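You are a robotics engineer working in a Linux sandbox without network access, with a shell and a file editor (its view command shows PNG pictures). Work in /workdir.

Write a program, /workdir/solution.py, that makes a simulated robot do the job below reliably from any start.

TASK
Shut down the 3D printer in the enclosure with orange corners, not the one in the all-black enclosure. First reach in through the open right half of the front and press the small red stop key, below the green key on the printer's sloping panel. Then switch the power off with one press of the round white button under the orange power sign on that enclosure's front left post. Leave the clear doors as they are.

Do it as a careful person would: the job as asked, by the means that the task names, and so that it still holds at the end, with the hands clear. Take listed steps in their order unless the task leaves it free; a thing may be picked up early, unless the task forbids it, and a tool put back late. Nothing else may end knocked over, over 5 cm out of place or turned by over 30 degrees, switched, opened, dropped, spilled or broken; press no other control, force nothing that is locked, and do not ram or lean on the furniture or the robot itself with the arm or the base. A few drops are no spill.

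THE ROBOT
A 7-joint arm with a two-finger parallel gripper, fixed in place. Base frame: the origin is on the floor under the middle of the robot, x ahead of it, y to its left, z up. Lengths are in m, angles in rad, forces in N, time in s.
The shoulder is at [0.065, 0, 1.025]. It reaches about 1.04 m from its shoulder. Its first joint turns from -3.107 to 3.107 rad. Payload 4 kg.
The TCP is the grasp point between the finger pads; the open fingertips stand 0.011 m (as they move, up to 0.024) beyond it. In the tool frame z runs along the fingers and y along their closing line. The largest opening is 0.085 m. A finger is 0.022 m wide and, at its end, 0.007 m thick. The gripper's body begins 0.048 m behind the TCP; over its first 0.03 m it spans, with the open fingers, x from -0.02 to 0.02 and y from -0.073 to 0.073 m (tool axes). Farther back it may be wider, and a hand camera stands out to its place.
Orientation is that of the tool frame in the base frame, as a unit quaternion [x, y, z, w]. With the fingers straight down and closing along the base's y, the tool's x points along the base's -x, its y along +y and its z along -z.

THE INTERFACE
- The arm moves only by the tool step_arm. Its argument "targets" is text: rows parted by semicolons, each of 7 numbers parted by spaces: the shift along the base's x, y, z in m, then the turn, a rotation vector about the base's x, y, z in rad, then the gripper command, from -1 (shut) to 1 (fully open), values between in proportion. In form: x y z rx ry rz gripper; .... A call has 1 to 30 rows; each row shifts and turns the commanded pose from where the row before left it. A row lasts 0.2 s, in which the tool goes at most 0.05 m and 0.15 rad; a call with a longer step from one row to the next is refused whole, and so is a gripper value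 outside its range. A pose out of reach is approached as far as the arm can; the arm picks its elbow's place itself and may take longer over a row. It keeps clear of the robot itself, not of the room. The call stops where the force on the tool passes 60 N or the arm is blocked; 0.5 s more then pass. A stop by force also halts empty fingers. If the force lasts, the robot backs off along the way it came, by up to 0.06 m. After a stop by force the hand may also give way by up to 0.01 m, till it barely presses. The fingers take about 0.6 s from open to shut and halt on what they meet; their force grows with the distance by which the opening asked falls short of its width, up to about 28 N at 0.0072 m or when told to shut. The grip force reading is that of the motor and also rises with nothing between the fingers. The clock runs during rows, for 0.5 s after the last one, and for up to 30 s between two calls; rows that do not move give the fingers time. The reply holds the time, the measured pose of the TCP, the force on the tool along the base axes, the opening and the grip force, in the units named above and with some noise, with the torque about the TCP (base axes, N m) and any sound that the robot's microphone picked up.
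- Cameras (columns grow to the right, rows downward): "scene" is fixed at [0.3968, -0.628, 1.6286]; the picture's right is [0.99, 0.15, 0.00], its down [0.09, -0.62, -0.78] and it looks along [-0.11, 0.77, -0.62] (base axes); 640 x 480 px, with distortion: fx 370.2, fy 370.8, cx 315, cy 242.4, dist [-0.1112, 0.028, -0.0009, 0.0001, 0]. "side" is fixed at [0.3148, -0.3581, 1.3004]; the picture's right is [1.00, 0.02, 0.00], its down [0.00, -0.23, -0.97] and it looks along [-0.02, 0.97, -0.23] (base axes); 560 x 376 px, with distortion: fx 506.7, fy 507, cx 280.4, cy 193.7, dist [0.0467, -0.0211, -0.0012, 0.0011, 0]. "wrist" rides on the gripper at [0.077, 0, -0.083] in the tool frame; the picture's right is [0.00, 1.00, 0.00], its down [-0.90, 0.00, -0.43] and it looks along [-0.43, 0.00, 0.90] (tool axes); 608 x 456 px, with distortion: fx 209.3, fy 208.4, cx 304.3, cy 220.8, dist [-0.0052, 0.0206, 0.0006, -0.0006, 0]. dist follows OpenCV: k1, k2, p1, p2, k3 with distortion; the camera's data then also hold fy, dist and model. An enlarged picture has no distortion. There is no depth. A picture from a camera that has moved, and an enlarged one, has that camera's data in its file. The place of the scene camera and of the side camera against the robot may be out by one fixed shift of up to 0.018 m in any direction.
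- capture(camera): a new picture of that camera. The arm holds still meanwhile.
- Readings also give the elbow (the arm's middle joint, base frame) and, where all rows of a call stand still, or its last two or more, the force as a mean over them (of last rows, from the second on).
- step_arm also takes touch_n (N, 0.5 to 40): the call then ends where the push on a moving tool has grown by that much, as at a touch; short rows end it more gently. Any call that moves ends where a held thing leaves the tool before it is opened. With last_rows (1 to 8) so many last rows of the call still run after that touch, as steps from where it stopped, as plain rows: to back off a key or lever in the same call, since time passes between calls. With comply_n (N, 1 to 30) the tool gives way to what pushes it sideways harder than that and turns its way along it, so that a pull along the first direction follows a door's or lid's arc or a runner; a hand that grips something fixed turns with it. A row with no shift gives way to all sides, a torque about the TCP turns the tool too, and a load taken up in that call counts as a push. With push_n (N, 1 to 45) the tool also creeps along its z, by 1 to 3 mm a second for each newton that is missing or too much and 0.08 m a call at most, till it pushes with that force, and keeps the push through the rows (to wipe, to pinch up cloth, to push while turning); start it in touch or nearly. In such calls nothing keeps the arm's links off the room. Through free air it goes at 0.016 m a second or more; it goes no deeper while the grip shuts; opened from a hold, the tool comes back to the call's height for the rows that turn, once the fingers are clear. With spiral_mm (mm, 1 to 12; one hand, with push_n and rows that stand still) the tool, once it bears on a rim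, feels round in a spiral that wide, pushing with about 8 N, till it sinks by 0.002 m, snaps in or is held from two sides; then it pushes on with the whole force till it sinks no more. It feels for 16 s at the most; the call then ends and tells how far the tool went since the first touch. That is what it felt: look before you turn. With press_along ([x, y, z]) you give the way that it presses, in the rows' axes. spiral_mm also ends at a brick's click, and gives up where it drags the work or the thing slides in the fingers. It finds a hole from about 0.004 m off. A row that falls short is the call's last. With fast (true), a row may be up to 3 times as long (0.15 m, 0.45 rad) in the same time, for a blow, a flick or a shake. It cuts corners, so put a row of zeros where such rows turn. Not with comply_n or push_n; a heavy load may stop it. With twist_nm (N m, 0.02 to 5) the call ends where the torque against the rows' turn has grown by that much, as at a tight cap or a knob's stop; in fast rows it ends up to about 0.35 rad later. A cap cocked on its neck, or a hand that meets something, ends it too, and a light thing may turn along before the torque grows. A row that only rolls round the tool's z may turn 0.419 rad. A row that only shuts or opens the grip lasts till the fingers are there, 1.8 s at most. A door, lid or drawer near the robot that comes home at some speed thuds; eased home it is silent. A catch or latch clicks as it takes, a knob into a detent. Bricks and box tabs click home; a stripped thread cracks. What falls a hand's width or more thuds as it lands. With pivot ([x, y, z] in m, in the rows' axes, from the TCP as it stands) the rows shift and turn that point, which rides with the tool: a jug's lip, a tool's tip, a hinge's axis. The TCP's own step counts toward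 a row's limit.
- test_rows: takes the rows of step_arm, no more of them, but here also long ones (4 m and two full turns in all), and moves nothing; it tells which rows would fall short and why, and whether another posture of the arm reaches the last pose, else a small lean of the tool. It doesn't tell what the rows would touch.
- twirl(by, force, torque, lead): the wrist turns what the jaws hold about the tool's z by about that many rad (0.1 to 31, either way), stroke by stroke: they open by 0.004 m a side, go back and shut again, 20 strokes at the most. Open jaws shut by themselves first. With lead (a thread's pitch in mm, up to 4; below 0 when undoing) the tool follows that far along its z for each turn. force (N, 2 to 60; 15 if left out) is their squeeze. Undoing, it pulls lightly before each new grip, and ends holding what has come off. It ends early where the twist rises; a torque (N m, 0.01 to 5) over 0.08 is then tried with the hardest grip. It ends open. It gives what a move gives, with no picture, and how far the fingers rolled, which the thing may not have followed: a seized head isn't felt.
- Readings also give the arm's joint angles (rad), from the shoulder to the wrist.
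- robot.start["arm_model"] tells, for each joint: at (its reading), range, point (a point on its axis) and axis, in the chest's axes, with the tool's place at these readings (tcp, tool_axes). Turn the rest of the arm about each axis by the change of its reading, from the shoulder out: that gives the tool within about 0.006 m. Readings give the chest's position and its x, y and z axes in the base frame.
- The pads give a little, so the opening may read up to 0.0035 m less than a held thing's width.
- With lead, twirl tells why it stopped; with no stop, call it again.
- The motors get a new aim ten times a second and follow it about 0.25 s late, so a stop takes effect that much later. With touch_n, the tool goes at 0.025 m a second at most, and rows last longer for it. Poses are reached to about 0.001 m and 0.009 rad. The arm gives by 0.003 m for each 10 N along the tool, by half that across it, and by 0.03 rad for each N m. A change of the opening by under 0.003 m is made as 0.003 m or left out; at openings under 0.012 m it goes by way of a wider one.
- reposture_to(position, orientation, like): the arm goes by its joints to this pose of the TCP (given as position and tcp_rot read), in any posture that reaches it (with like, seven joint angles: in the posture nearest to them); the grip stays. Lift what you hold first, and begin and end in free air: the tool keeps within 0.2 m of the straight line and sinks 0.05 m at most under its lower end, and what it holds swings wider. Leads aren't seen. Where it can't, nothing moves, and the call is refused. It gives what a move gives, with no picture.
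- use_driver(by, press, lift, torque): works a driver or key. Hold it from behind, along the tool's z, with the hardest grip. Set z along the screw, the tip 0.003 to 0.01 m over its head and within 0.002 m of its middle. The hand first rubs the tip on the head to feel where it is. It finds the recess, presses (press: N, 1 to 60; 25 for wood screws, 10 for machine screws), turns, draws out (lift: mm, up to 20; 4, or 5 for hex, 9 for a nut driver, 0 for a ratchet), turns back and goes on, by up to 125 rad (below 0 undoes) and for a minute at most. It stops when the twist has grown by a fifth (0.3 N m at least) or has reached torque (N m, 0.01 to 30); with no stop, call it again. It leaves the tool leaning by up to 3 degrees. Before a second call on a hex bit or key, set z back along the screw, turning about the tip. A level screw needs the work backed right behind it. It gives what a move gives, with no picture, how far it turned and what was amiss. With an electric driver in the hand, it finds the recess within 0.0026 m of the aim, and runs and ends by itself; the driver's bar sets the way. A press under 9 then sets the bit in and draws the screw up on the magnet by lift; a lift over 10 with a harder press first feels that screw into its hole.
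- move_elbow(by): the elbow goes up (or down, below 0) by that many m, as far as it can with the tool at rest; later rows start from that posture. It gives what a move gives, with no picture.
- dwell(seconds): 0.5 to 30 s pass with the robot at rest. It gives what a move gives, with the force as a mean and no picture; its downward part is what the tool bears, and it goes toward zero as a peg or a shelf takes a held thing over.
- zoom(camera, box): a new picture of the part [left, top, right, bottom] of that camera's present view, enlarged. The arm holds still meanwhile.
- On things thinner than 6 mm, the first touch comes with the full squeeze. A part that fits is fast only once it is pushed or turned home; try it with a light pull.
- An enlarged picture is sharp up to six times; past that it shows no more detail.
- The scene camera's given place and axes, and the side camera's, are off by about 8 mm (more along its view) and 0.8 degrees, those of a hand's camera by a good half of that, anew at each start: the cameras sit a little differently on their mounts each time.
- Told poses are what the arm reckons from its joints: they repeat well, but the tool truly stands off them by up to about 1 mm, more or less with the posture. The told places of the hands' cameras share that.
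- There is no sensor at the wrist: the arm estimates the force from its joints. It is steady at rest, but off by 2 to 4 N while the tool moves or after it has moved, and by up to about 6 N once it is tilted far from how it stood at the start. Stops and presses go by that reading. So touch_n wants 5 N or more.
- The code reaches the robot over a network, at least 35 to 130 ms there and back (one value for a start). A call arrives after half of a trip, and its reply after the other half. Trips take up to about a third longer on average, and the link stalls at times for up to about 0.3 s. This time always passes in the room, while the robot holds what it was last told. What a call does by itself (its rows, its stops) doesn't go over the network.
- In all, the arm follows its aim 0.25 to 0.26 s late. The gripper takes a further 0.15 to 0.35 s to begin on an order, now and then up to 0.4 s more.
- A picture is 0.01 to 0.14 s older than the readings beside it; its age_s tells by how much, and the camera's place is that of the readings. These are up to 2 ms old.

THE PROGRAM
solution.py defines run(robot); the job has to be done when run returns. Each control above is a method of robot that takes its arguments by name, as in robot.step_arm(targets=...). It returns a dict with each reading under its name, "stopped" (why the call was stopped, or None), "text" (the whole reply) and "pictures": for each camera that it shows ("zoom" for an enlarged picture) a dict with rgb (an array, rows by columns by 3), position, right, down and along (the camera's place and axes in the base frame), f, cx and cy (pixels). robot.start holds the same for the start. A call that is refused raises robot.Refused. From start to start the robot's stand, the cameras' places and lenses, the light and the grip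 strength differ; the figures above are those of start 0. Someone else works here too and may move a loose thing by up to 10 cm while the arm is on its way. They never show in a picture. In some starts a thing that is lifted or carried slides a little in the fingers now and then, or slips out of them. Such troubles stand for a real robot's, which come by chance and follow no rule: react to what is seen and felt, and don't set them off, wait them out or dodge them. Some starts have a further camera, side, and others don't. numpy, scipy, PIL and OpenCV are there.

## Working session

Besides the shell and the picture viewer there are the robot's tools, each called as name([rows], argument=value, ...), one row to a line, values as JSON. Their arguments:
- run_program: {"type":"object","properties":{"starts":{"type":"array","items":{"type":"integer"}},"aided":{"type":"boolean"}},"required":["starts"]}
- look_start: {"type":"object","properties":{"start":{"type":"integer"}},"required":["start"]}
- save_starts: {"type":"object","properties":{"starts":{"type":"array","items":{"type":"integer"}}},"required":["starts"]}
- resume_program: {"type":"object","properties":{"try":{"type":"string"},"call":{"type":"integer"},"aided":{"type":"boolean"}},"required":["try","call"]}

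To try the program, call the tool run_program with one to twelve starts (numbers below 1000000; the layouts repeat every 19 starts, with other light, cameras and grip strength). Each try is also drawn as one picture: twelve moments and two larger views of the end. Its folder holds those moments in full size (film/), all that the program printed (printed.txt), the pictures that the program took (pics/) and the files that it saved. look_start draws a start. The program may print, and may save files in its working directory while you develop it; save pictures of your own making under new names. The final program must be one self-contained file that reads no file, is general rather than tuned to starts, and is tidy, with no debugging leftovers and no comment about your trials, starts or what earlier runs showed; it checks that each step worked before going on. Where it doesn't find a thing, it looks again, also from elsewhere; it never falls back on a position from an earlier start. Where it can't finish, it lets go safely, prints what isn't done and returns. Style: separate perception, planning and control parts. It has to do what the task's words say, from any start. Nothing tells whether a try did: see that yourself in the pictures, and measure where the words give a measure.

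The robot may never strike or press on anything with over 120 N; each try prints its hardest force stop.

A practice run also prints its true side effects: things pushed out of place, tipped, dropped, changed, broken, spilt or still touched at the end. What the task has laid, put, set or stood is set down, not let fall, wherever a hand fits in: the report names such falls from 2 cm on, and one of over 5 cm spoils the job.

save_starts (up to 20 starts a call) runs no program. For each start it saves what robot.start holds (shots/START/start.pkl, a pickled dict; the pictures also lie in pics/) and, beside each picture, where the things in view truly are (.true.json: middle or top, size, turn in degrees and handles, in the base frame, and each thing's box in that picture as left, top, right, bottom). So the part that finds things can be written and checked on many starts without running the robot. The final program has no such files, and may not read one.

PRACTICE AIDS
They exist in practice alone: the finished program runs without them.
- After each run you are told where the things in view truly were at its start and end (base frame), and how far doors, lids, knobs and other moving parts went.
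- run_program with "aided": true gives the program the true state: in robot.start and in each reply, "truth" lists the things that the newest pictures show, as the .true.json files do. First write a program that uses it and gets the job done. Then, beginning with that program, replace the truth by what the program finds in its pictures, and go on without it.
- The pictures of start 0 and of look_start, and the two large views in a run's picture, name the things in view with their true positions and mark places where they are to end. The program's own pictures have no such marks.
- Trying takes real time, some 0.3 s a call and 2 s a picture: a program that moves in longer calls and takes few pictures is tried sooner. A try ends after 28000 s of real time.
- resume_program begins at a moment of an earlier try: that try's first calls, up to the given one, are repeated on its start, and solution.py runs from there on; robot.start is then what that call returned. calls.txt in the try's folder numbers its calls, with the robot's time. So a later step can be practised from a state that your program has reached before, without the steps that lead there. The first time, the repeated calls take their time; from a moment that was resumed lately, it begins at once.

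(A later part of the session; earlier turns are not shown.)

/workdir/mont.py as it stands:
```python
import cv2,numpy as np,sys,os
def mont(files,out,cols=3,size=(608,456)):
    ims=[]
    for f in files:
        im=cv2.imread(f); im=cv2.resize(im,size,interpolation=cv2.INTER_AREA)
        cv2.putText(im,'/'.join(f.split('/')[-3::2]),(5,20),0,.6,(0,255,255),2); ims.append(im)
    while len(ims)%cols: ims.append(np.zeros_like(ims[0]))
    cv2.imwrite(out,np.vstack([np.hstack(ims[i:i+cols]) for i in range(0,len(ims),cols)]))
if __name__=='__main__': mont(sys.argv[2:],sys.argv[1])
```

run_program(starts=[5,10], aided=true)

```text
start 5: the program ran to its end; ended at 69 s after 82 calls; force stops 0; side effects: none; picture: runs/004_start5/film.png
truly, at the start (base frame, m): orange enclosure printer stop key middle [0.501, 0.377, 0.958], slid to -0.0 (shut 0.0, open 0.002); orange enclosure power button middle [0.256, 0.578, 0.979], slid to -0.0 (shut 0.0, open 0.003); orange enclosure left door middle [0.357, 0.483, 1.146], turned to 0.0 degrees (shut 0.0, open 130.0); orange enclosure right door middle [0.568, 0.143, 1.146], turned to 121.0 degrees (shut 0.0, open 130.0); orange enclosure printer dial middle [0.419, 0.467, 0.969], turned to -50.0 degrees (shut -50.0, open 50.0); orange enclosure printer start key middle [0.512, 0.388, 0.974], slid to -0.0 (shut 0.0, open 0.002); orange enclosure light key middle [0.612, 0.327, 1.347], slid to -0.0 (shut 0.0, open 0.002); orange nozzle drawer middle [0.444, 0.522, 0.84], slid to 0.0 (shut 0.0, open 0.16); orange tool drawer middle [0.57, 0.396, 0.84], slid to 0.0 (shut 0.0, open 0.16); blue cable clamp middle [0.616, 0.569, 1.005], turned -37.0 degrees; orange enclosure print head middle [0.697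, 0.516, 1.062], slid to 0.078 (shut -0.11, open 0.11); unfinished blue print middle [0.684, 0.497, 0.998], turned -40.0 degrees; filament feed tube middle [0.738, 0.471, 1.242]
truly, at the end (base frame, m): orange enclosure printer stop key middle [0.501, 0.377, 0.958], slid to -0.0 (shut 0.0, open 0.002); orange enclosure power button middle [0.256, 0.578, 0.979], slid to -0.0 (shut 0.0, open 0.003); orange enclosure left door middle [0.357, 0.483, 1.146], turned to 0.0 degrees (shut 0.0, open 130.0); orange enclosure printer start key middle [0.512, 0.388, 0.974], slid to -0.0 (shut 0.0, open 0.002); orange enclosure printer dial middle [0.419, 0.467, 0.969], turned to -50.0 degrees (shut -50.0, open 50.0); orange enclosure right door middle [0.568, 0.143, 1.146], turned to 121.0 degrees (shut 0.0, open 130.0); 0.4 mm nozzle case middle [0.435, 0.47, 0.838], turned -45.0 degrees; hex key middle [0.539, 0.366, 0.833], turned -41.0 degrees; orange tool drawer middle [0.57, 0.396, 0.84], slid to 0.0 (shut 0.0, open 0.16); orange nozzle drawer middle [0.444, 0.522, 0.84], slid to 0.0 (shut 0.0, open 0.16); orange enclosure light key middle [0.612, 0.327, 1.347], slid to -0.0 (shut 0.0, open 0.002); blue cable clamp middle [0.616, 0.569, 1.005], turned -37.0 degrees; blue filament offcut middle [0.71, 0.339, 0.931], turned -61.0 degrees; unfinished blue print middle [0.684, 0.497, 0.998], turned -40.0 degrees; orange enclosure print head middle [0.697, 0.516, 1.062], slid to 0.078 (shut -0.11, open 0.11); orange enclosure printer gantry middle [0.598, 0.663, 1.04], slid to -0.0 (shut -0.006, open 0.19)
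truly, parts that move: orange enclosure printer stop key slides from 0 (shut) to 2 (open) mm: -0 at the start, -0 to 2 on the way, -0 at the end; orange enclosure power button slides from 0 (shut) to 3 (open) mm: -0 at the start, -0 to -0 on the way, -0 at the end; orange enclosure left door turns from 0 (shut) to 130 (open) degrees: 0 at the start, 0 to 0 on the way, 0 at the end; orange enclosure right door turns from 0 (shut) to 130 (open) degrees: 121 at the start, 121 to 121 on the way, 121 at the end; orange enclosure printer dial turns from -50 (shut) to 50 (open) degrees: -50 at the start, -50 to -50 on the way, -50 at the end; orange enclosure printer start key slides from 0 (shut) to 2 (open) mm: -0 at the start, -0 to -0 on the way, -0 at the end; orange enclosure light key slides from 0 (shut) to 2 (open) mm: -0 at the start, -0 to -0 on the way, -0 at the end; orange nozzle drawer slides from 0 (shut) to 160 (open) mm: 0 at the start, 0 to 0 on the way, 0 at the end
.9] 0.218 [1.744, 0.049, 0.166, 2.021, 1.018, 0.668, -3.065] [0.0618, 0.0221, 1.4449] [-1.4, 2.6, 2.0] None None
TEST {'stopped': None, 'text': "would fall short: row 3 (row 3: the arm would meet the robot's body; short by 0.014 m and 0.0 rad; another posture of the arm reaches the last pose)", 'would fall short': "row 3 (row 3: the arm would meet the robot's body; short by 0.014 m and 0.0 rad; another posture of the arm reaches the last pose)", 'truth': [{'name': 'orange enclosure printer stop key', 'centre': [0.501, 0.377, 0.958], 'handles': [[0.5, 0.376, 0.959]], 'moves': 'slides', 'axis': [0.52, 0.52, -0.68], 'now': -0.0, 'shut_open': [0.0, 0.002]}, {'name': 'orange enclosure power button', 'centre': [0.256, 0.578, 0.979], 'handles': [[0.252, 0.574, 0.979]], 'moves': 'slides', 'axis': [0.71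, 0.71, 0.0], 'now': -0.0, 'shut_open': [0.0, 0.003]}, {'name': 'orange enclosure left door', 'centre': [0.357, 0.483, 1.146], 'handles': [[0.415, 0.398, 0.936]], 'moves': 'turns', 'axis': [0.0, 0.0, -1.0], 'pivot': [0.281, 0.559, 0.93], 'now': 0.0, 'shut_open': [0.0, 130.0]}, {'name': 'orange enclosure printer dial', 'centre': [0.419, 0.467, 0.969], 'handles': [[0.418, 0.466, 0.971]], 'moves': 'turns', 'axis': [0.52, 0.52, -0.68], 'pivot': [0.422, 0.471, 0.965], 'now': -50.0, 'shut_open': [-50.0, 50.0]}, {'name': 'orange enclosure printer start key', 'centre': [0.512, 0.388, 0.974], 'handles': [[0.511, 0.387, 0.976]], 'moves': 'slides', 'axis': [0.52, 0.52, -0.68], 'now': -0.0, 'shut_open': [0.0, 0.002]}, {'name': 'orange nozzle drawer', 'centre': [0.444, 0.522, 0.84], 'handles': [[0.376, 0.454, 0.829]], 'moves': 'slides', 'axis': [-0.71, -0.71, 0.0], 'now': 0.0, 'shut_open': [0.0, 0.16]}, {'name': 'blue cable clamp', 'centre': [0.616, 0.569, 1.005], 'size': [0.025, 0.07, 0.019], 'yaw': -37.0, 'tilt': 0, 'foot_top_z': [0.995, 1.014]}, {'name': 'orange enclosure printer gantry', 'centre': [0.598, 0.663, 1.04], 'moves': 'slides', 'axis': [0.0, 0.0, 1.0], 'now': -0.0, 'shut_open': [-0.006, 0.19]}, {'name': 'orange tool drawer', 'centre': [0.57, 0.396, 0.84], 'handles': [[0.502, 0.328, 0.829]], 'moves': 'slides', 'axis': [-0.71, -0.71, 0.0], 'now': 0.0, 'shut_open': [0.0, 0.16]}], 'pictures': {}}
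b5 66.0 err [13.5 -3.7 -2.1] 0.008 [1.997, 0.084, 0.305, 1.946, 0.934, 0.775, -3.061] [0.0501, 0.0359, 1.4441] [-1.6, 1.5, 0.5] None None
disp 68.6 err [ 0.1 -0.5 -0.1] 0.003 [1.803, -0.29, 0.77, 2.225, 0.897, 0.433, -2.452] [0.0941, -0.1109, 1.4291] [-2.5, 1.7, 2.5] None None

start 10: the program ran to its end; ended at 58 s after 83 calls; force stops 0; side effects: none; picture: runs/004_start10/film.png
truly, at the start (base frame, m): orange enclosure printer stop key middle [0.572, 0.306, 0.958], slid to -0.0 (shut 0.0, open 0.002); orange enclosure power button middle [0.327, 0.507, 0.979], slid to -0.0 (shut 0.0, open 0.003); orange enclosure right door middle [0.639, 0.072, 1.146], turned to 121.0 degrees (shut 0.0, open 130.0); orange enclosure left door middle [0.427, 0.412, 1.146], turned to 0.0 degrees (shut 0.0, open 130.0); orange enclosure printer start key middle [0.583, 0.317, 0.974], slid to -0.0 (shut 0.0, open 0.002); orange enclosure printer dial middle [0.49, 0.397, 0.969], turned to -50.0 degrees (shut -50.0, open 50.0)
truly, at the end (base frame, m): orange enclosure printer stop key middle [0.572, 0.306, 0.958], slid to -0.0 (shut 0.0, open 0.002); orange enclosure power button middle [0.327, 0.507, 0.979], slid to -0.0 (shut 0.0, open 0.003); orange enclosure left door middle [0.427, 0.412, 1.146], turned to 0.0 degrees (shut 0.0, open 130.0); orange enclosure printer start key middle [0.583, 0.317, 0.974], slid to -0.0 (shut 0.0, open 0.002); orange enclosure printer dial middle [0.49, 0.397, 0.969], turned to -50.0 degrees (shut -50.0, open 50.0); orange enclosure right door middle [0.639, 0.072, 1.146], turned to 121.0 degrees (shut 0.0, open 130.0); 0.4 mm nozzle case middle [0.506, 0.399, 0.838], turned -45.0 degrees; hex key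 middle [0.609, 0.296, 0.833], turned -41.0 degrees; orange tool drawer middle [0.641, 0.325, 0.84], slid to 0.0 (shut 0.0, open 0.16); orange nozzle drawer middle [0.515, 0.451, 0.84], slid to 0.0 (shut 0.0, open 0.16); blue cable clamp middle [0.686, 0.499, 1.005], turned -37.0 degrees; unfinished blue print middle [0.755, 0.426, 0.998], turned -40.0 degrees; blue filament offcut middle [0.781, 0.268, 0.931], turned -61.0 degrees; orange enclosure print head middle [0.767, 0.446, 1.062], slid to 0.078 (shut -0.11, open 0.11); orange enclosure printer gantry middle [0.669, 0.593, 1.04], slid to -0.0 (shut -0.006, open 0.19); filament feed tube middle [0.809, 0.4, 1.242]
truly, parts that move: orange enclosure printer stop key slides from 0 (shut) to 2 (open) mm: -0 at the start, -0 to 2 on the way, -0 at the end; orange enclosure power button slides from 0 (shut) to 3 (open) mm: -0 at the start, -0 to -0 on the way, -0 at the end; orange enclosure right door turns from 0 (shut) to 130 (open) degrees: 121 at the start, 121 to 121 on the way, 121 at the end; orange enclosure left door turns from 0 (shut) to 130 (open) degrees: 0 at the start, 0 to 0 on the way, 0 at the end; orange enclosure printer start key slides from 0 (shut) to 2 (open) mm: -0 at the start, -0 to -0 on the way, -0 at the end; orange enclosure printer dial turns from -50 (shut) to 50 (open) degrees: -50 at the start, -50 to -50 on the way, -50 at the end; orange tool drawer slides from 0 (shut) to 160 (open) mm: 0 at the start, 0 to 0 on the way, 0 at the end; orange nozzle drawer slides from 0 (shut) to 160 (open) mm: 0 at the start, 0 to 0 on the way, 0 at the end
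2 F -0.8 grip 34.4 None [-0.0, -0.0] False
   11.2 10.68 F -0.8 grip 34.1 None [-0.0, -0.0] False
   11.9 11.38 F -0.6 grip 33.9 None [-0.0, -0.0] False
   12.6 12.80 F 0.2 grip 33.9 None [-0.0, -0.0] False
   13.3 12.80 F 0.4 grip 33.6 None [-0.0, -0.0] False
   14.0 14.50 F 0.4 grip 34.4 None [-0.0, -0.0] False
   14.7 14.35 F 0.5 grip 34.2 None [-0.0, -0.0] False
   15.4 15.77 F 0.8 grip 33.6 None [-0.0, -0.0] False
TEST {'stopped': None, 'text': 'would fall short: row 1, 2, 3, 4, 5 (row 1: joint 7 at its end (1 is at the shoulder); short by 0.019 m and 0.035 rad; another posture of the arm reaches the last pose)', 'would fall short': 'row 1, 2, 3, 4, 5 (row 1: joint 7 at its end (1 is at the shoulder); short by 0.019 m and 0.035 rad; another posture of the arm reaches the last pose)', 'truth': [{'name': 'orange enclosure printer stop key', 'centre': [0.572, 0.306, 0.958], 'handles': [[0.571, 0.305, 0.959]], 'moves': 'slides', 'axis': [0.52, 0.52, -0.68], 'now': -0.0, 'shut_open': [0.0, 0.002]}, {'name': 'orange enclosure power button', 'centre': [0.327, 0.507, 0.979], 'handles': [[0.323, 0.503, 0.979]], 'moves': 'slides', 'axis': [0.71, 0.71, 0.0], 'now': -0.0, 'shut_open': [0.0, 0.003]}, {'name': 'orange enclosure left door', 'centre': [0.427, 0.412, 1.146], 'handles': [[0.486, 0.327, 0.936]], 'moves': 'turns', 'axis': [0.0, 0.0, -1.0], 'pivot': [0.352, 0.488, 0.93], 'now': 0.0, 'shut_open': [0.0, 130.0]}, {'name': 'orange enclosure printer dial', 'centre': [0.49, 0.397, 0.969], 'handles': [[0.488, 0.395, 0.971]], 'moves': 'turns', 'axis': [0.52, 0.52, -0.68], 'pivot': [0.493, 0.4, 0.965], 'now': -50.0, 'shut_open': [-50.0, 50.0]}, {'name': 'orange nozzle drawer', 'centre': [0.515, 0.451, 0.84], 'handles': [[0.447, 0.383, 0.829]], 'moves': 'slides', 'axis': [-0.71,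 -0.71, 0.0], 'now': 0.0, 'shut_open': [0.0, 0.16]}, {'name': 'orange enclosure printer start key', 'centre': [0.583, 0.317, 0.974], 'handles': [[0.582, 0.316, 0.976]], 'moves': 'slides', 'axis': [0.52, 0.52, -0.68], 'now': -0.0, 'shut_open': [0.0, 0.002]}], 'pictures': {}}
b4 55.0 err [-54.5   6.1 104.4] 0.199 [-1.271, -0.056, -2.768, 2.037, 1.045, 0.595, -3.053] [0.0358, 0.0189, 1.4448] [0.8, 0.0, -0.5] None None
b5 56.0 err [-0.9 -0.4 -0.5] 0.011 [-1.122, 0.08, -2.602, 2.091, 0.962, 0.644, -2.906] [0.0582, -0.0349, 1.4439] [0.3, 0.4, 0.4] None None
disp 58.4 err [ 1.1  0.1 -0.2] 0.005 [-1.086, 0.517, -1.951, 2.14, 0.99, 0.499, -2.211] [0.1421, -0.1859, 1.3941] [-0.7, -0.3, 1.2] None None
```

```bash
cd /workdir; for s in 5 10; do cut -c1-220 runs/004_start$s/printed.txt | awk '!/^   / || n++<60' ; done | grep -v "F -\?0\.[0-9] grip.*False"; P=runs/004_start5/pics; ls $P | grep png | tr '\n' ' '
```

```text
swing 2.7 err [ 0.2 -0.3  0.1] 0.003 [0.819, 0.209, 0.12, 1.204, -0.028, 1.731, 1.651] [0.124, 0.06, 1.4358] [-1.2, 0.1, 1.8] None None
look0 5.1 err [-1.   0.4  0.8] 0.004 [0.855, -0.171, 0.234, 2.203, -0.298, 0.302, 1.993] [0.0179, -0.0559, 1.4401] [-2.2, 0.7, 2.0] None None
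look1 9.2 err [ 0.9  0.  -1.5] 0.006 [0.482, -0.15, -0.077, 2.199, -0.555, 0.325, 0.682] [0.006, -0.0341, 1.4409] [-1.2, 1.7, 2.6] None None
look2 13.5 err [ 0.  -0.2  0.4] 0.008 [0.14, -0.162, -0.361, 2.194, -0.742, 0.37, -0.71] [-0.009, -0.015, 1.4399] [-2.8, 1.0, 3.2] None None
near 15.4 err [-0.6  0.4 -0.2] 0.004 [0.162, 0.131, -0.503, 2.173, -0.913, 0.063, -0.532] [0.112, 0.002, 1.4421] [-2.2, 1.6, 2.8] None None
pre 17.3 err [ 0.1 -0.1 -0.7] 0.002 [0.143, 0.386, -0.648, 2.108, -0.873, -0.175, -0.515] [0.214, 0.0151, 1.416] [-1.7, 1.1, 2.3] None None
   1.4 1.36 F -1.1 grip 30.8 None [-0.0, -0.0] False
   2.1 1.36 F -1.1 grip 30.9 None [-0.0, -0.0] False
   2.8 2.70 F -1.1 grip 30.3 None [-0.0, -0.0] False
   4.2 3.71 F 1.4 grip 28.4 None [0.0001, -0.0] False
   4.9 4.29 F 2.3 grip 28.7 None [0.0007, -0.0] False
   5.6 4.35 F 2.9 grip 28.8 None [0.001, -0.0] False
   6.3 4.58 F 3.1 grip 29.1 click [0.0012, -0.0] True
   7.0 5.36 F 4.0 grip 28.3 None [0.0019, -0.0] False
   7.7 5.41 F 4.6 grip 28.8 None [0.002, -0.0] False
   8.4 5.53 F 7.7 grip 28.8 None [0.002, -0.0] False
   9.1 5.53 F 7.7 grip 29.1 None [0.002, -0.0] False
   9.8 5.60 F 11.9 grip 29.6 None [0.002, -0.0] False
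   10.5 5.60 F 11.8 grip 29.0 None [0.002, -0.0] False
   11.2 5.65 F 15.3 grip 28.4 None [0.002, -0.0] False
back 33.2 err [ 2.7  3.2 -4.4] 0.001 [0.215, -0.138, -0.307, 2.19, -0.702, 0.351, -0.745] [0.002, -0.0181, 1.4409] [-0.9, 0.6, 1.8] None None
TEST {'stopped': None, 'text': 'would fall short: row 10, 12, 13 (row 10: joint 7 at its end (1 is at the shoulder); short by 0.024 m and 0.017 rad; another posture of the arm reaches the last pose)', 'would fall short':
b0 40.3 err [ 83.6 -69.6  -2.8] 0.025 [1.463, 0.016, -0.159, 2.03, 0.998, 0.723, -3.058] [0.066, 0.005, 1.4459] [-1.2, 0.2, 0.7] None None
TEST {'stopped': None, 'text': 'would fall short: row 1, 2, 3, 4, 5 (row 1: joint 7 at its end (1 is at the shoulder); short by 0.028 m and 0.035 rad; another posture of the arm reaches the last pose)', 'would fall short
b1 41.8 err [ 54.9 -95.6  96. ] 0.226 [1.463, 0.023, -0.161, 2.028, 1.004, 0.723, -3.063] [0.0658, 0.0081, 1.4448] [-0.9, -0.2, 1.0] None None
TEST {'stopped': None, 'text': 'would fall short: row 1, 2, 3, 4, 5 (row 1: joint 7 at its end (1 is at the shoulder); short by 0.026 m and 0.052 rad; another posture of the arm reaches the last pose)', 'would fall short
b2 43.5 err [  5.7 -73.4 109.1] 0.226 [1.463, 0.026, -0.161, 2.028, 1.007, 0.721, -3.068] [0.0661, 0.0089, 1.445] [-1.3, -0.1, 1.3] None None
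TEST {'stopped': None, 'text': 'would fall short: row 1, 2, 3, 4, 5, 6 (row 1: joint 7 at its end (1 is at the shoulder); short by 0.026 m and 0.035 rad; another posture of the arm reaches the last pose)', 'would fall sh
b3 44.5 err [ -24.  -103.2  109.2] 0.223 [1.463, 0.026, -0.161, 2.028, 1.007, 0.721, -3.068] [0.0661, 0.0089, 1.445] [-1.2, 0.0, 1.4] None None
   7.0 7.35 F -1.6 grip 30.4 None [-0.0, -0.0] False
   7.7 8.06 F -1.1 grip 30.4 None [-0.0, -0.0] False
   8.4 8.06 F -1.1 grip 30.2 None [-0.0, -0.0] False
   9.1 9.33 F -1.6 grip 30.7 None [-0.0, -0.0] False
   9.8 9.26 F -1.6 grip 29.9 None [-0.0, -0.0] False
   10.5 10.82 F -1.7 grip 30.5 None [-0.0, -0.0] False
   11.2 11.60 F -1.6 grip 30.5 None [-0.0, -0.0] False
   11.9 11.60 F -1.7 grip 30.9 None [-0.0, -0.0] False
   14.7 14.57 F -1.8 grip 30.5 None [-0.0, -0.0] False
TEST {'stopped': None, 'text': 'would fall short: row 1, 2, 3, 4, 5 (row 1: joint 7 at its end (1 is at the shoulder); short by 0.021 m and 0.035 rad; another posture of the arm reaches the last pose)', 'would fall short
b4 64.6 err [ 16.1 -60.3 105.9] 0.218 [1.744, 0.049, 0.166, 2.021, 1.018, 0.668, -3.065] [0.0618, 0.0221, 1.4449] [-1.4, 2.6, 2.0] None None
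TEST {'stopped': None, 'text': "would fall short: row 3 (row 3: the arm would meet the robot's body; short by 0.014 m and 0.0 rad; another posture of the arm reaches the last pose)", 'would fall short': "row 3 (row 3: th
b5 66.0 err [13.5 -3.7 -2.1] 0.008 [1.997, 0.084, 0.305, 1.946, 0.934, 0.775, -3.061] [0.0501, 0.0359, 1.4441] [-1.6, 1.5, 0.5] None None
disp 68.6 err [ 0.1 -0.5 -0.1] 0.003 [1.803, -0.29, 0.77, 2.225, 0.897, 0.433, -2.452] [0.0941, -0.1109, 1.4291] [-2.5, 1.7, 2.5] None None
swing 2.3 err [ 0.1 -0.5 -0.2] 0.003 [-0.592, 0.178, -1.377, 1.475, 0.176, 1.628, 1.583] [0.111, -0.047, 1.4399] [0.8, -1.0, -2.0] None None
look0 4.9 err [-0.9 -0.6  0.3] 0.003 [-1.21, 0.452, -1.813, 2.08, 0.508, 0.394, 1.524] [0.111, -0.172, 1.4059] [0.4, -0.5, 0.7] None None
look1 8.8 err [0.1 0.3 0.4] 0.005 [-1.347, 0.267, -1.749, 2.086, -0.253, 0.356, 0.691] [0.071, -0.1051, 1.432] [0.0, 0.4, 0.9] None None
look2 12.4 err [ 1.   0.4 -0.2] 0.006 [-1.628, 0.087, -1.834, 2.084, -0.796, 0.499, -0.368] [0.0451, -0.03, 1.4438] [1.0, -0.7, 0.5] None None
near 14.2 err [ 0.2 -1.3 -0.3] 0.005 [-1.988, -0.351, -1.972, 2.073, -1.466, 0.787, 0.169] [0.108, 0.1429, 1.4179] [-0.2, 0.1, 0.5] None None
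pre 15.5 err [0.3 0.9 0.1] 0.011 [-2.084, -0.553, -2.087, 2.016, -1.693, 0.836, 0.278] [0.1579, 0.2041, 1.38] [-0.5, 0.4, 0.2] None None
   4.2 3.52 F 1.0 grip 33.2 None [0.0002, -0.0] False
   4.9 3.57 F 1.0 grip 32.6 None [0.0002, -0.0] False
   5.6 4.37 F 2.1 grip 33.2 None [0.001, -0.0] False
   6.3 4.78 F 3.3 grip 33.1 click [0.0014, -0.0] True
   7.0 5.08 F 3.7 grip 32.8 None [0.0016, -0.0] False
   7.7 5.18 F 3.9 grip 32.8 None [0.0018, -0.0] False
   8.4 5.47 F 6.8 grip 32.8 None [0.002, -0.0] False
   9.1 5.52 F 8.3 grip 32.6 None [0.002, -0.0] False
   9.8 5.64 F 11.3 grip 33.2 None [0.002, -0.0] False
   10.5 5.64 F 11.2 grip 32.6 None [0.002, -0.0] False
   11.2 5.64 F 13.5 grip 32.6 None [0.002, -0.0] False
   11.9 5.64 F 15.1 grip 33.2 None [0.002, -0.0] False
back 30.5 err [ 3.4  3.5 -3.9] 0.007 [-1.597, 0.054, -1.785, 2.087, -0.866, 0.511, -0.298] [0.0461, -0.0158, 1.4449] [0.7, 0.3, -0.1] None None
b0 34.8 err [1.4 0.3 0.8] 0.008 [-1.497, -0.003, -3.081, 2.046, 1.021, 0.686, -3.061] [0.042, 0.0002, 1.446] [0.0, -0.2, 0.1] None None
TEST {'stopped': None, 'text': 'would fall short: row 1, 2, 3, 4 (row 1: joint 3, 7 at its end (1 is at the shoulder); short by 0.028 m and 0.052 rad; another posture of the arm reaches the last pose)', 'would fall short
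b1 35.7 err [-26.9 -28.  101. ] 0.207 [-1.497, -0.002, -3.081, 2.046, 1.021, 0.686, -3.06] [0.042, 0.0002, 1.446] [-0.1, 0.0, 0.1] None None
TEST {'stopped': None, 'text': 'would fall short: row 1, 2, 3, 4, 5 (row 1: joint 3, 7 at its end (1 is at the shoulder); short by 0.027 m and 0.035 rad; another posture of the arm reaches the last pose)', 'would fall sh
b2 36.6 err [-75.2  -6.8 113.9] 0.207 [-1.497, -0.003, -3.077, 2.049, 1.023, 0.681, -3.061] [0.042, 0.0002, 1.446] [0.1, 0.9, -0.7] None None
TEST {'stopped': None, 'text': 'would fall short: row 1, 2, 3, 4, 5, 6 (row 1: joint 3, 7 at its end (1 is at the shoulder); short by 0.018 m and 0.035 rad; another posture of the arm reaches the last pose)', 'would fall
b3 37.4 err [-98.  -34.8 109.4] 0.207 [-1.506, -0.012, -3.06, 2.054, 1.037, 0.653, -3.063] [0.0421, 0.0048, 1.4461] [-0.7, 1.0, 0.9] None None
   4.2 4.24 F 1.1 grip 33.9 None [-0.0, -0.0] False
   4.9 4.17 F 1.0 grip 34.1 None [-0.0, -0.0] False
   5.6 5.66 F 1.1 grip 33.8 None [-0.0, -0.0] False
TEST {'stopped': None, 'text': 'would fall short: row 1, 2, 3, 4, 5 (row 1: joint 7 at its end (1 is at the shoulder); short by 0.019 m and 0.035 rad; another posture of the arm reaches the last pose)', 'would fall short
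b4 55.0 err [-54.5   6.1 104.4] 0.199 [-1.271, -0.056, -2.768, 2.037, 1.045, 0.595, -3.053] [0.0358, 0.0189, 1.4448] [0.8, 0.0, -0.5] None None
b5 56.0 err [-0.9 -0.4 -0.5] 0.011 [-1.122, 0.08, -2.602, 2.091, 0.962, 0.644, -2.906] [0.0582, -0.0349, 1.4439] [0.3, 0.4, 0.4] None None
disp 58.4 err [ 1.1  0.1 -0.2] 0.005 [-1.086, 0.517, -1.951, 2.14, 0.99, 0.499, -2.211] [0.1421, -0.1859, 1.3941] [-0.7, -0.3, 1.2] None None
000_scene.png 000_side.png 000_wrist.png 001_zoom.png 002_zoom.png 008_wrist.png 009_zoom.png 012_wrist.png 013_zoom.png 017_wrist.png 018_zoom.png 021_wrist.png 022_zoom.png 049_wrist.png 050_zoom.png 053_wrist.png 054_zoom.png 092_wrist.png 093_zoom.png 
```

```bash
cd /workdir; P=runs/004_start5/pics; Q=runs/004_start10/pics; python3 mont.py /tmp/a.png $P/001_zoom.png $P/008_wrist.png $P/009_zoom.png $P/012_wrist.png $P/013_zoom.png $P/017_wrist.png $P/018_zoom.png $P/022_zoom.png $Q/001_zoom.png
```

```text
(no output)
```

View /tmp/a.png

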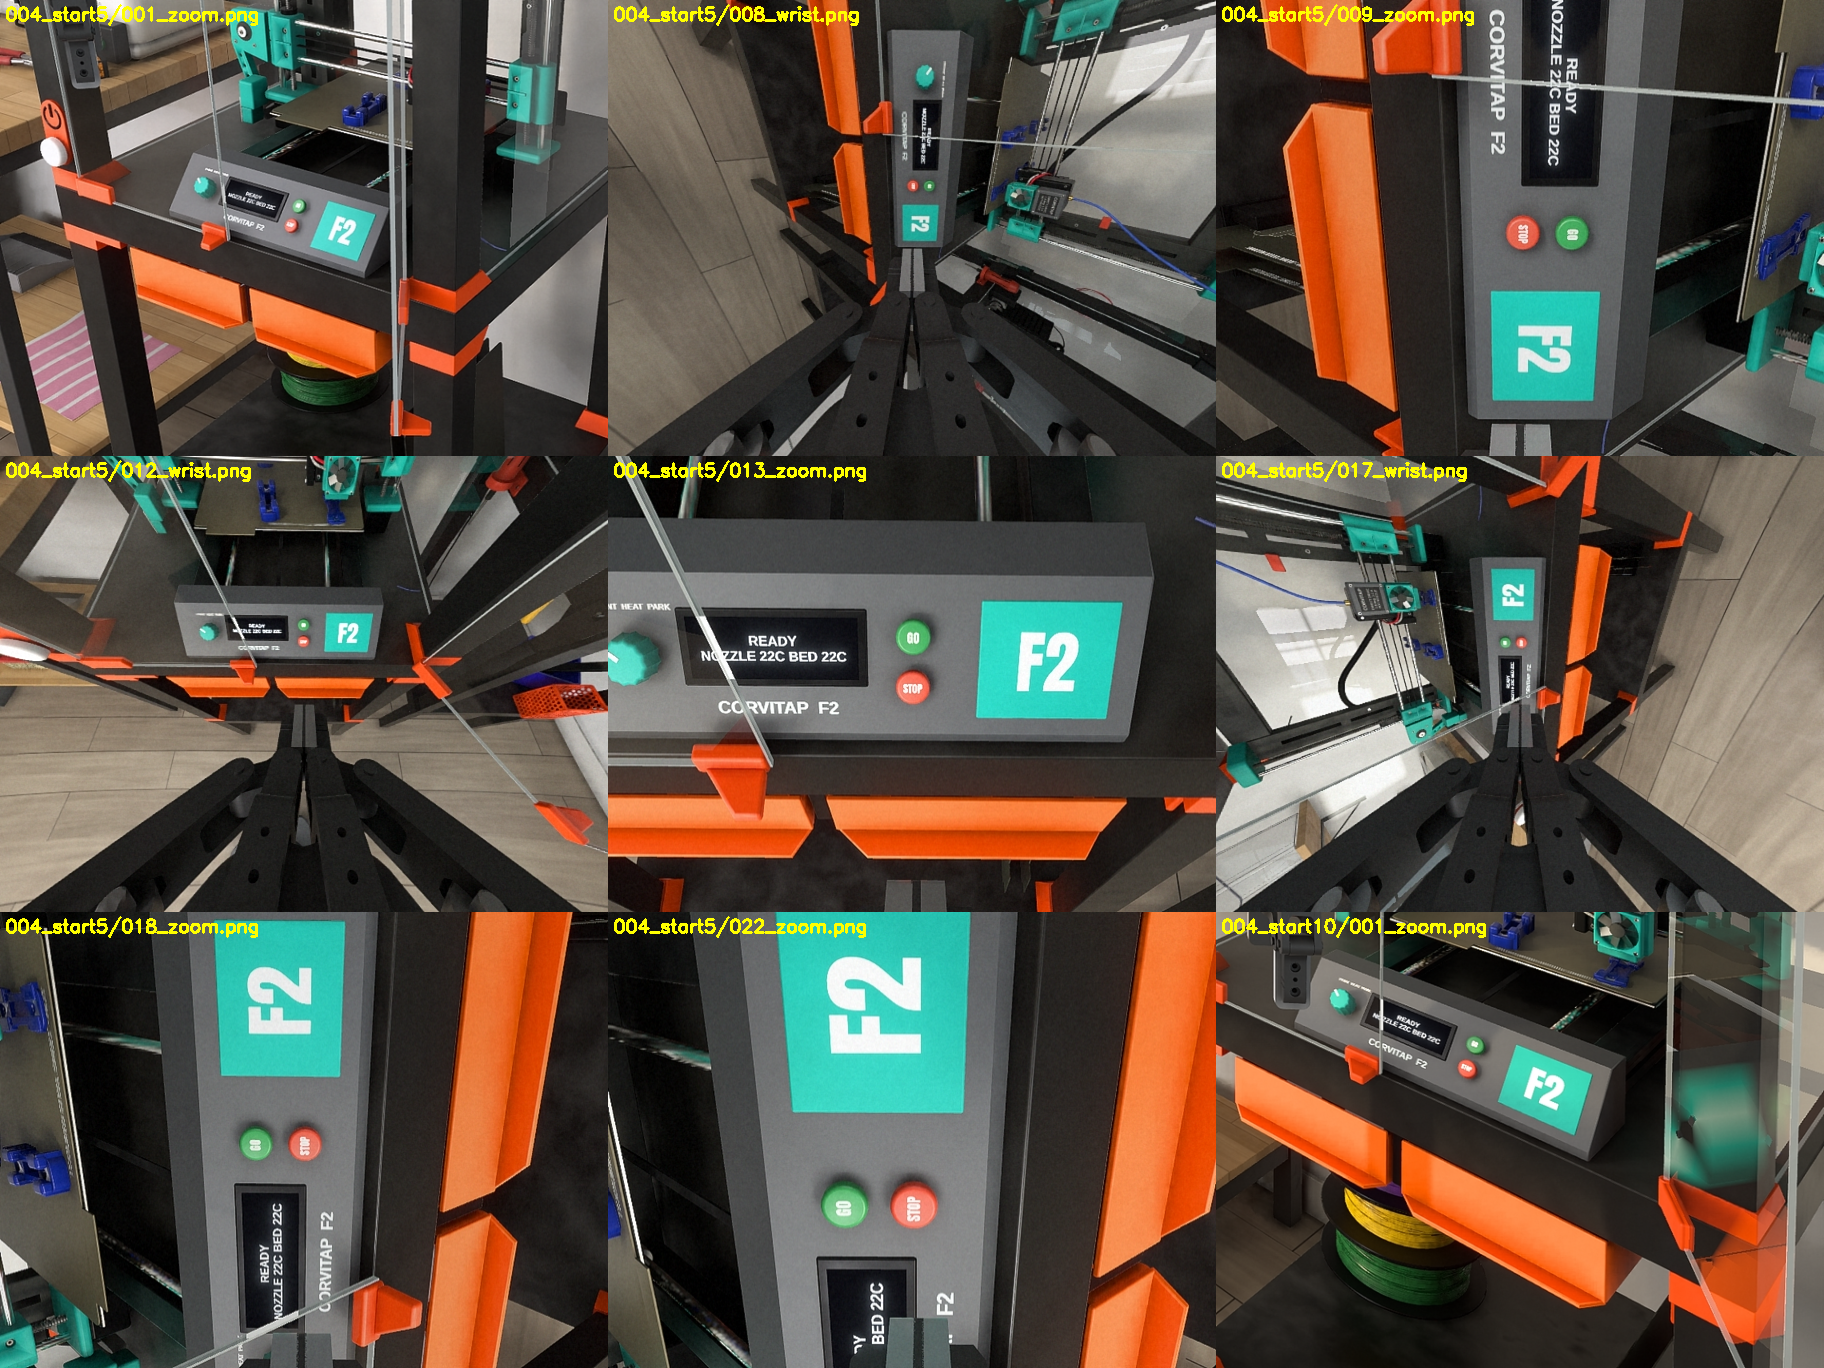

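```bash
cd /workdir; mkdir -p dev; cat > dev/p0.py <<'EOF'
import numpy as np, cv2, pickle, json, sys
from scipy.optimize import least_squares
from scipy.spatial.transform import Rotation as Rot
def hsv(rgb):
    return cv2.cvtColor(cv2.GaussianBlur(rgb,(0,0),0.8).astype(np.float32)/255, cv2.COLOR_RGB2HSV)
def mask(h,lo,hi,s,v):
    return ((((h[...,0]-lo)%360)<=(hi-lo)%360)&(h[...,1]>s)&(h[...,2]>v)).astype(np.uint8)
def cont(m,a): return [c for c in cv2.findContours(m,cv2.RETR_EXTERNAL,cv2.CHAIN_APPROX_NONE)[0] if cv2.contourArea(c)>a]
def discs(m):
    out=[]
    for c in cont(m,20):
        hull=cv2.convexHull(c); 
        if len(hull)<5: continue
        (x,y),(a,b),_=cv2.fitEllipse(c)
        if abs(cv2.contourArea(c)/(np.pi*a*b/4)-1)<.1 and min(a,b)>.5*max(a,b): out.append((np.array([x,y]),max(a,b)))
    return out
def quad(c):
    hull=cv2.convexHull(c); q=cv2.approxPolyDP(hull,.04*cv2.arcLength(hull,True),True).reshape(-1,2).astype(float)
    if len(q)!=4 or cv2.contourArea(c)<.9*cv2.contourArea(hull): return None
    P=c.reshape(-1,2).astype(float); L=[]
    for a,b in zip(q,np.roll(q,-1,0)):
        l=np.linalg.norm(b-a); d=(b-a)/l; t=(P-a)@d/l; n=np.array([-d[1],d[0]])
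        S=P[(t>.12)&(t<.88)&(abs((P-a)@n)<2+.06*l)]
        vx,vy,x,y=cv2.fitLine(S.astype(np.float32),cv2.DIST_HUBER,0,.01,.01).ravel()
        L.append(np.cross([x,y,1],[x+vx,y+vy,1]))
    X=np.cross(np.roll(L,1,0),L); return X[:,:2]/X[:,2:]
def feats(rgb):
    h=hsv(rgb); R=discs(mask(h,340,22,.4,.2)); G=discs(mask(h,90,152,.35,.15))
    r,g=min(((r,g) for r in R for g in G),key=lambda p:abs(np.linalg.norm(p[0][0]-p[1][0])/p[0][1]-1.45))
    Q=[q for q in map(quad,cont(mask(h,152,190,.35,.15),300)) if q is not None]
    q=min(Q,key=lambda q:np.linalg.norm(q.mean(0)-r[0]))
    B=np.column_stack([q.mean(0)-(r[0]+g[0])/2,g[0]-r[0]]); c=np.linalg.solve(B,(q-q.mean(0)).T).T
    q=q[np.argsort(np.arctan2(c[:,1],c[:,0]))]
    if q.min()<2 or q[:,1].max()>rgb.shape[0]-3: q=q*np.nan
    return np.vstack([r[0],g[0],q]),r[1]
def proj(pic,P,m=np.zeros(6)):
    R=np.column_stack([pic['right'],pic['down'],pic['along']])
    c=Rot.from_rotvec(m[3:]).inv().apply((P-pic['position'])@R-m[:3])
    return c[...,:2]/c[...,2:]*pic['f']+[pic['cx'],pic['cy']]
if __name__=='__main__':
  for run in sys.argv[1:]:
    log=pickle.load(open(run+'/log.pkl','rb'))
    T={t['name']:t for t in log[-1][1]['truth']}; key=np.array(T['orange enclosure printer stop key']['centre'])
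    V=[r['pictures']['zoom'] for t,r in log if t in('key0_zoom','key1_zoom','key2_zoom','key3_zoom','disp_zoom')]
    F=[feats(p['rgb'])[0] for p in V]
    def res(x):
        P=x[6:].reshape(-1,3)
        return np.concatenate([np.nan_to_num(proj(p,P,x[:6])-f).ravel()/.7 for p,f in zip(V,F)]+[x[:3]/.005,x[3:6]/.008])
    s=least_squares(res,np.concatenate([np.zeros(6),np.tile(key,6)]),x_scale=.001)
    print(run,'mount',np.round(s.x[:3]*1000,1),np.round(np.degrees(s.x[3:6]),2),'rms',np.sqrt(np.mean(s.fun[:-6]**2))*.7)
    P=s.x[6:].reshape(-1,3); u=np.array([1,-1,0])/2**.5; n=np.array([.52,.52,-.68]); n/=np.linalg.norm(n); w=np.cross(u,n); w*=np.sign(w[2])
    print(np.round((P-key)@np.column_stack([u,w,n])*1000,1))
    print('sd',np.round(np.sqrt(np.diag(np.linalg.inv(s.jac.T@s.jac)))[:9]*1000,2))
    print('dia',[feats(p['rgb'])[1]/p['f']*((key-p['position'])@p['along']) for p in V])
    c=P[2:]-P[2:].mean(0); nn=np.linalg.svd(c)[2][2]; print('normal',nn,np.degrees(np.arcsin(abs(nn[2]))))
EOF
python3 dev/p0.py runs/004_start5 runs/004_start10
cat > dev/rect.py <<'EOF'
import numpy as np, cv2, pickle, json
def rect(pic,o,u,w,ur,wr,res=.001):
    U,W=np.meshgrid(np.arange(*ur,res),np.arange(wr[1],wr[0],-res))
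    P=o+U[...,None]*u+W[...,None]*w
    R=np.column_stack([pic['right'],pic['down'],pic['along']]); c=(P-pic['position'])@R
    K=np.array([[pic['f'],0,pic['cx']],[0,pic.get('fy',pic['f']),pic['cy']],[0,0,1]])
    p=cv2.projectPoints(c.reshape(-1,3),np.zeros(3),np.zeros(3),K,np.array(pic.get('dist',np.zeros(5)),float))[0].reshape(*U.shape,2).astype(np.float32)
    return cv2.remap(pic['rgb'],p[...,0],p[...,1],cv2.INTER_LINEAR)
u=np.array([1,-1,0])/2**.5; v=np.array([1,1,0])/2**.5; z=np.array([0,0,1.])
ims=[]
for s in (11,13,17):
    d=pickle.load(open(f'shots/{s}/start.pkl','rb')); T={t['name']:t for t in json.load(open(f'shots/{s}/pics/000_scene.true.json'))['things']}
    key=np.array(T['orange enclosure printer stop key']['centre'])
    im=rect(d['pictures']['scene'],key-.022*v,u,z,(-.4,.3),(-.2,.5)).copy()
    for k in range(0,700,50):
        cv2.line(im,(k,0),(k,700),(0,255,255) if k!=400 else (255,255,0),1); cv2.line(im,(0,k),(700,k),(0,255,255) if k!=500 else (255,255,0),1)
    ims.append(im[:700,:700])
cv2.imwrite('/tmp/a.png',np.hstack(ims)[...,::-1])
EOF
python3 dev/rect.py
```

```text
runs/004_start5 mount [-0.2  1.3  0.1] [ 0.29  0.01 -0.49] rms 0.2787875730979768
[[ -0.2   0.5  -3. ]
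 [ -0.2  22.1  -3.1]
 [ 28.4 -14.4  -0.5]
 [ 87.4 -14.3  -0.8]
 [ 87.5  37.1  -0.6]
 [ 28.   37.1  -0.4]]
sd [0.73 2.43 4.45 3.21 3.02 3.67 2.66 2.62 3.43]
dia [np.float64(0.01558145001356584), np.float64(0.015203992591121327), np.float64(0.015224132603975357), np.float64(0.014941064706564278), np.float64(0.016079151809934838)]
normal [-0.52081593 -0.51421582  0.68141974] 42.954686026498095
runs/004_start10 mount [-3.4  0.7  0.4] [-0.19  0.03 -0.07] rms 0.29892805083275364
[[ -1.    0.9   0.7]
 [ -0.9  22.7   0.8]
 [ 27.4 -13.9   3. ]
 [ 87.  -14.1   3.4]
 [ 87.1  37.5   3.7]
 [ 27.5  37.4   3.3]]
sd [0.74 2.33 4.51 3.29 3.06 3.71 2.57 2.56 3.34]
dia [np.float64(0.015918299580917252), np.float64(0.0157681092732006), np.float64(0.015745086472323155), np.float64(0.015062009600485234), np.float64(0.01656447746064077)]
normal [ 0.5121861   0.52123102 -0.68262993] 43.049498550597455
```

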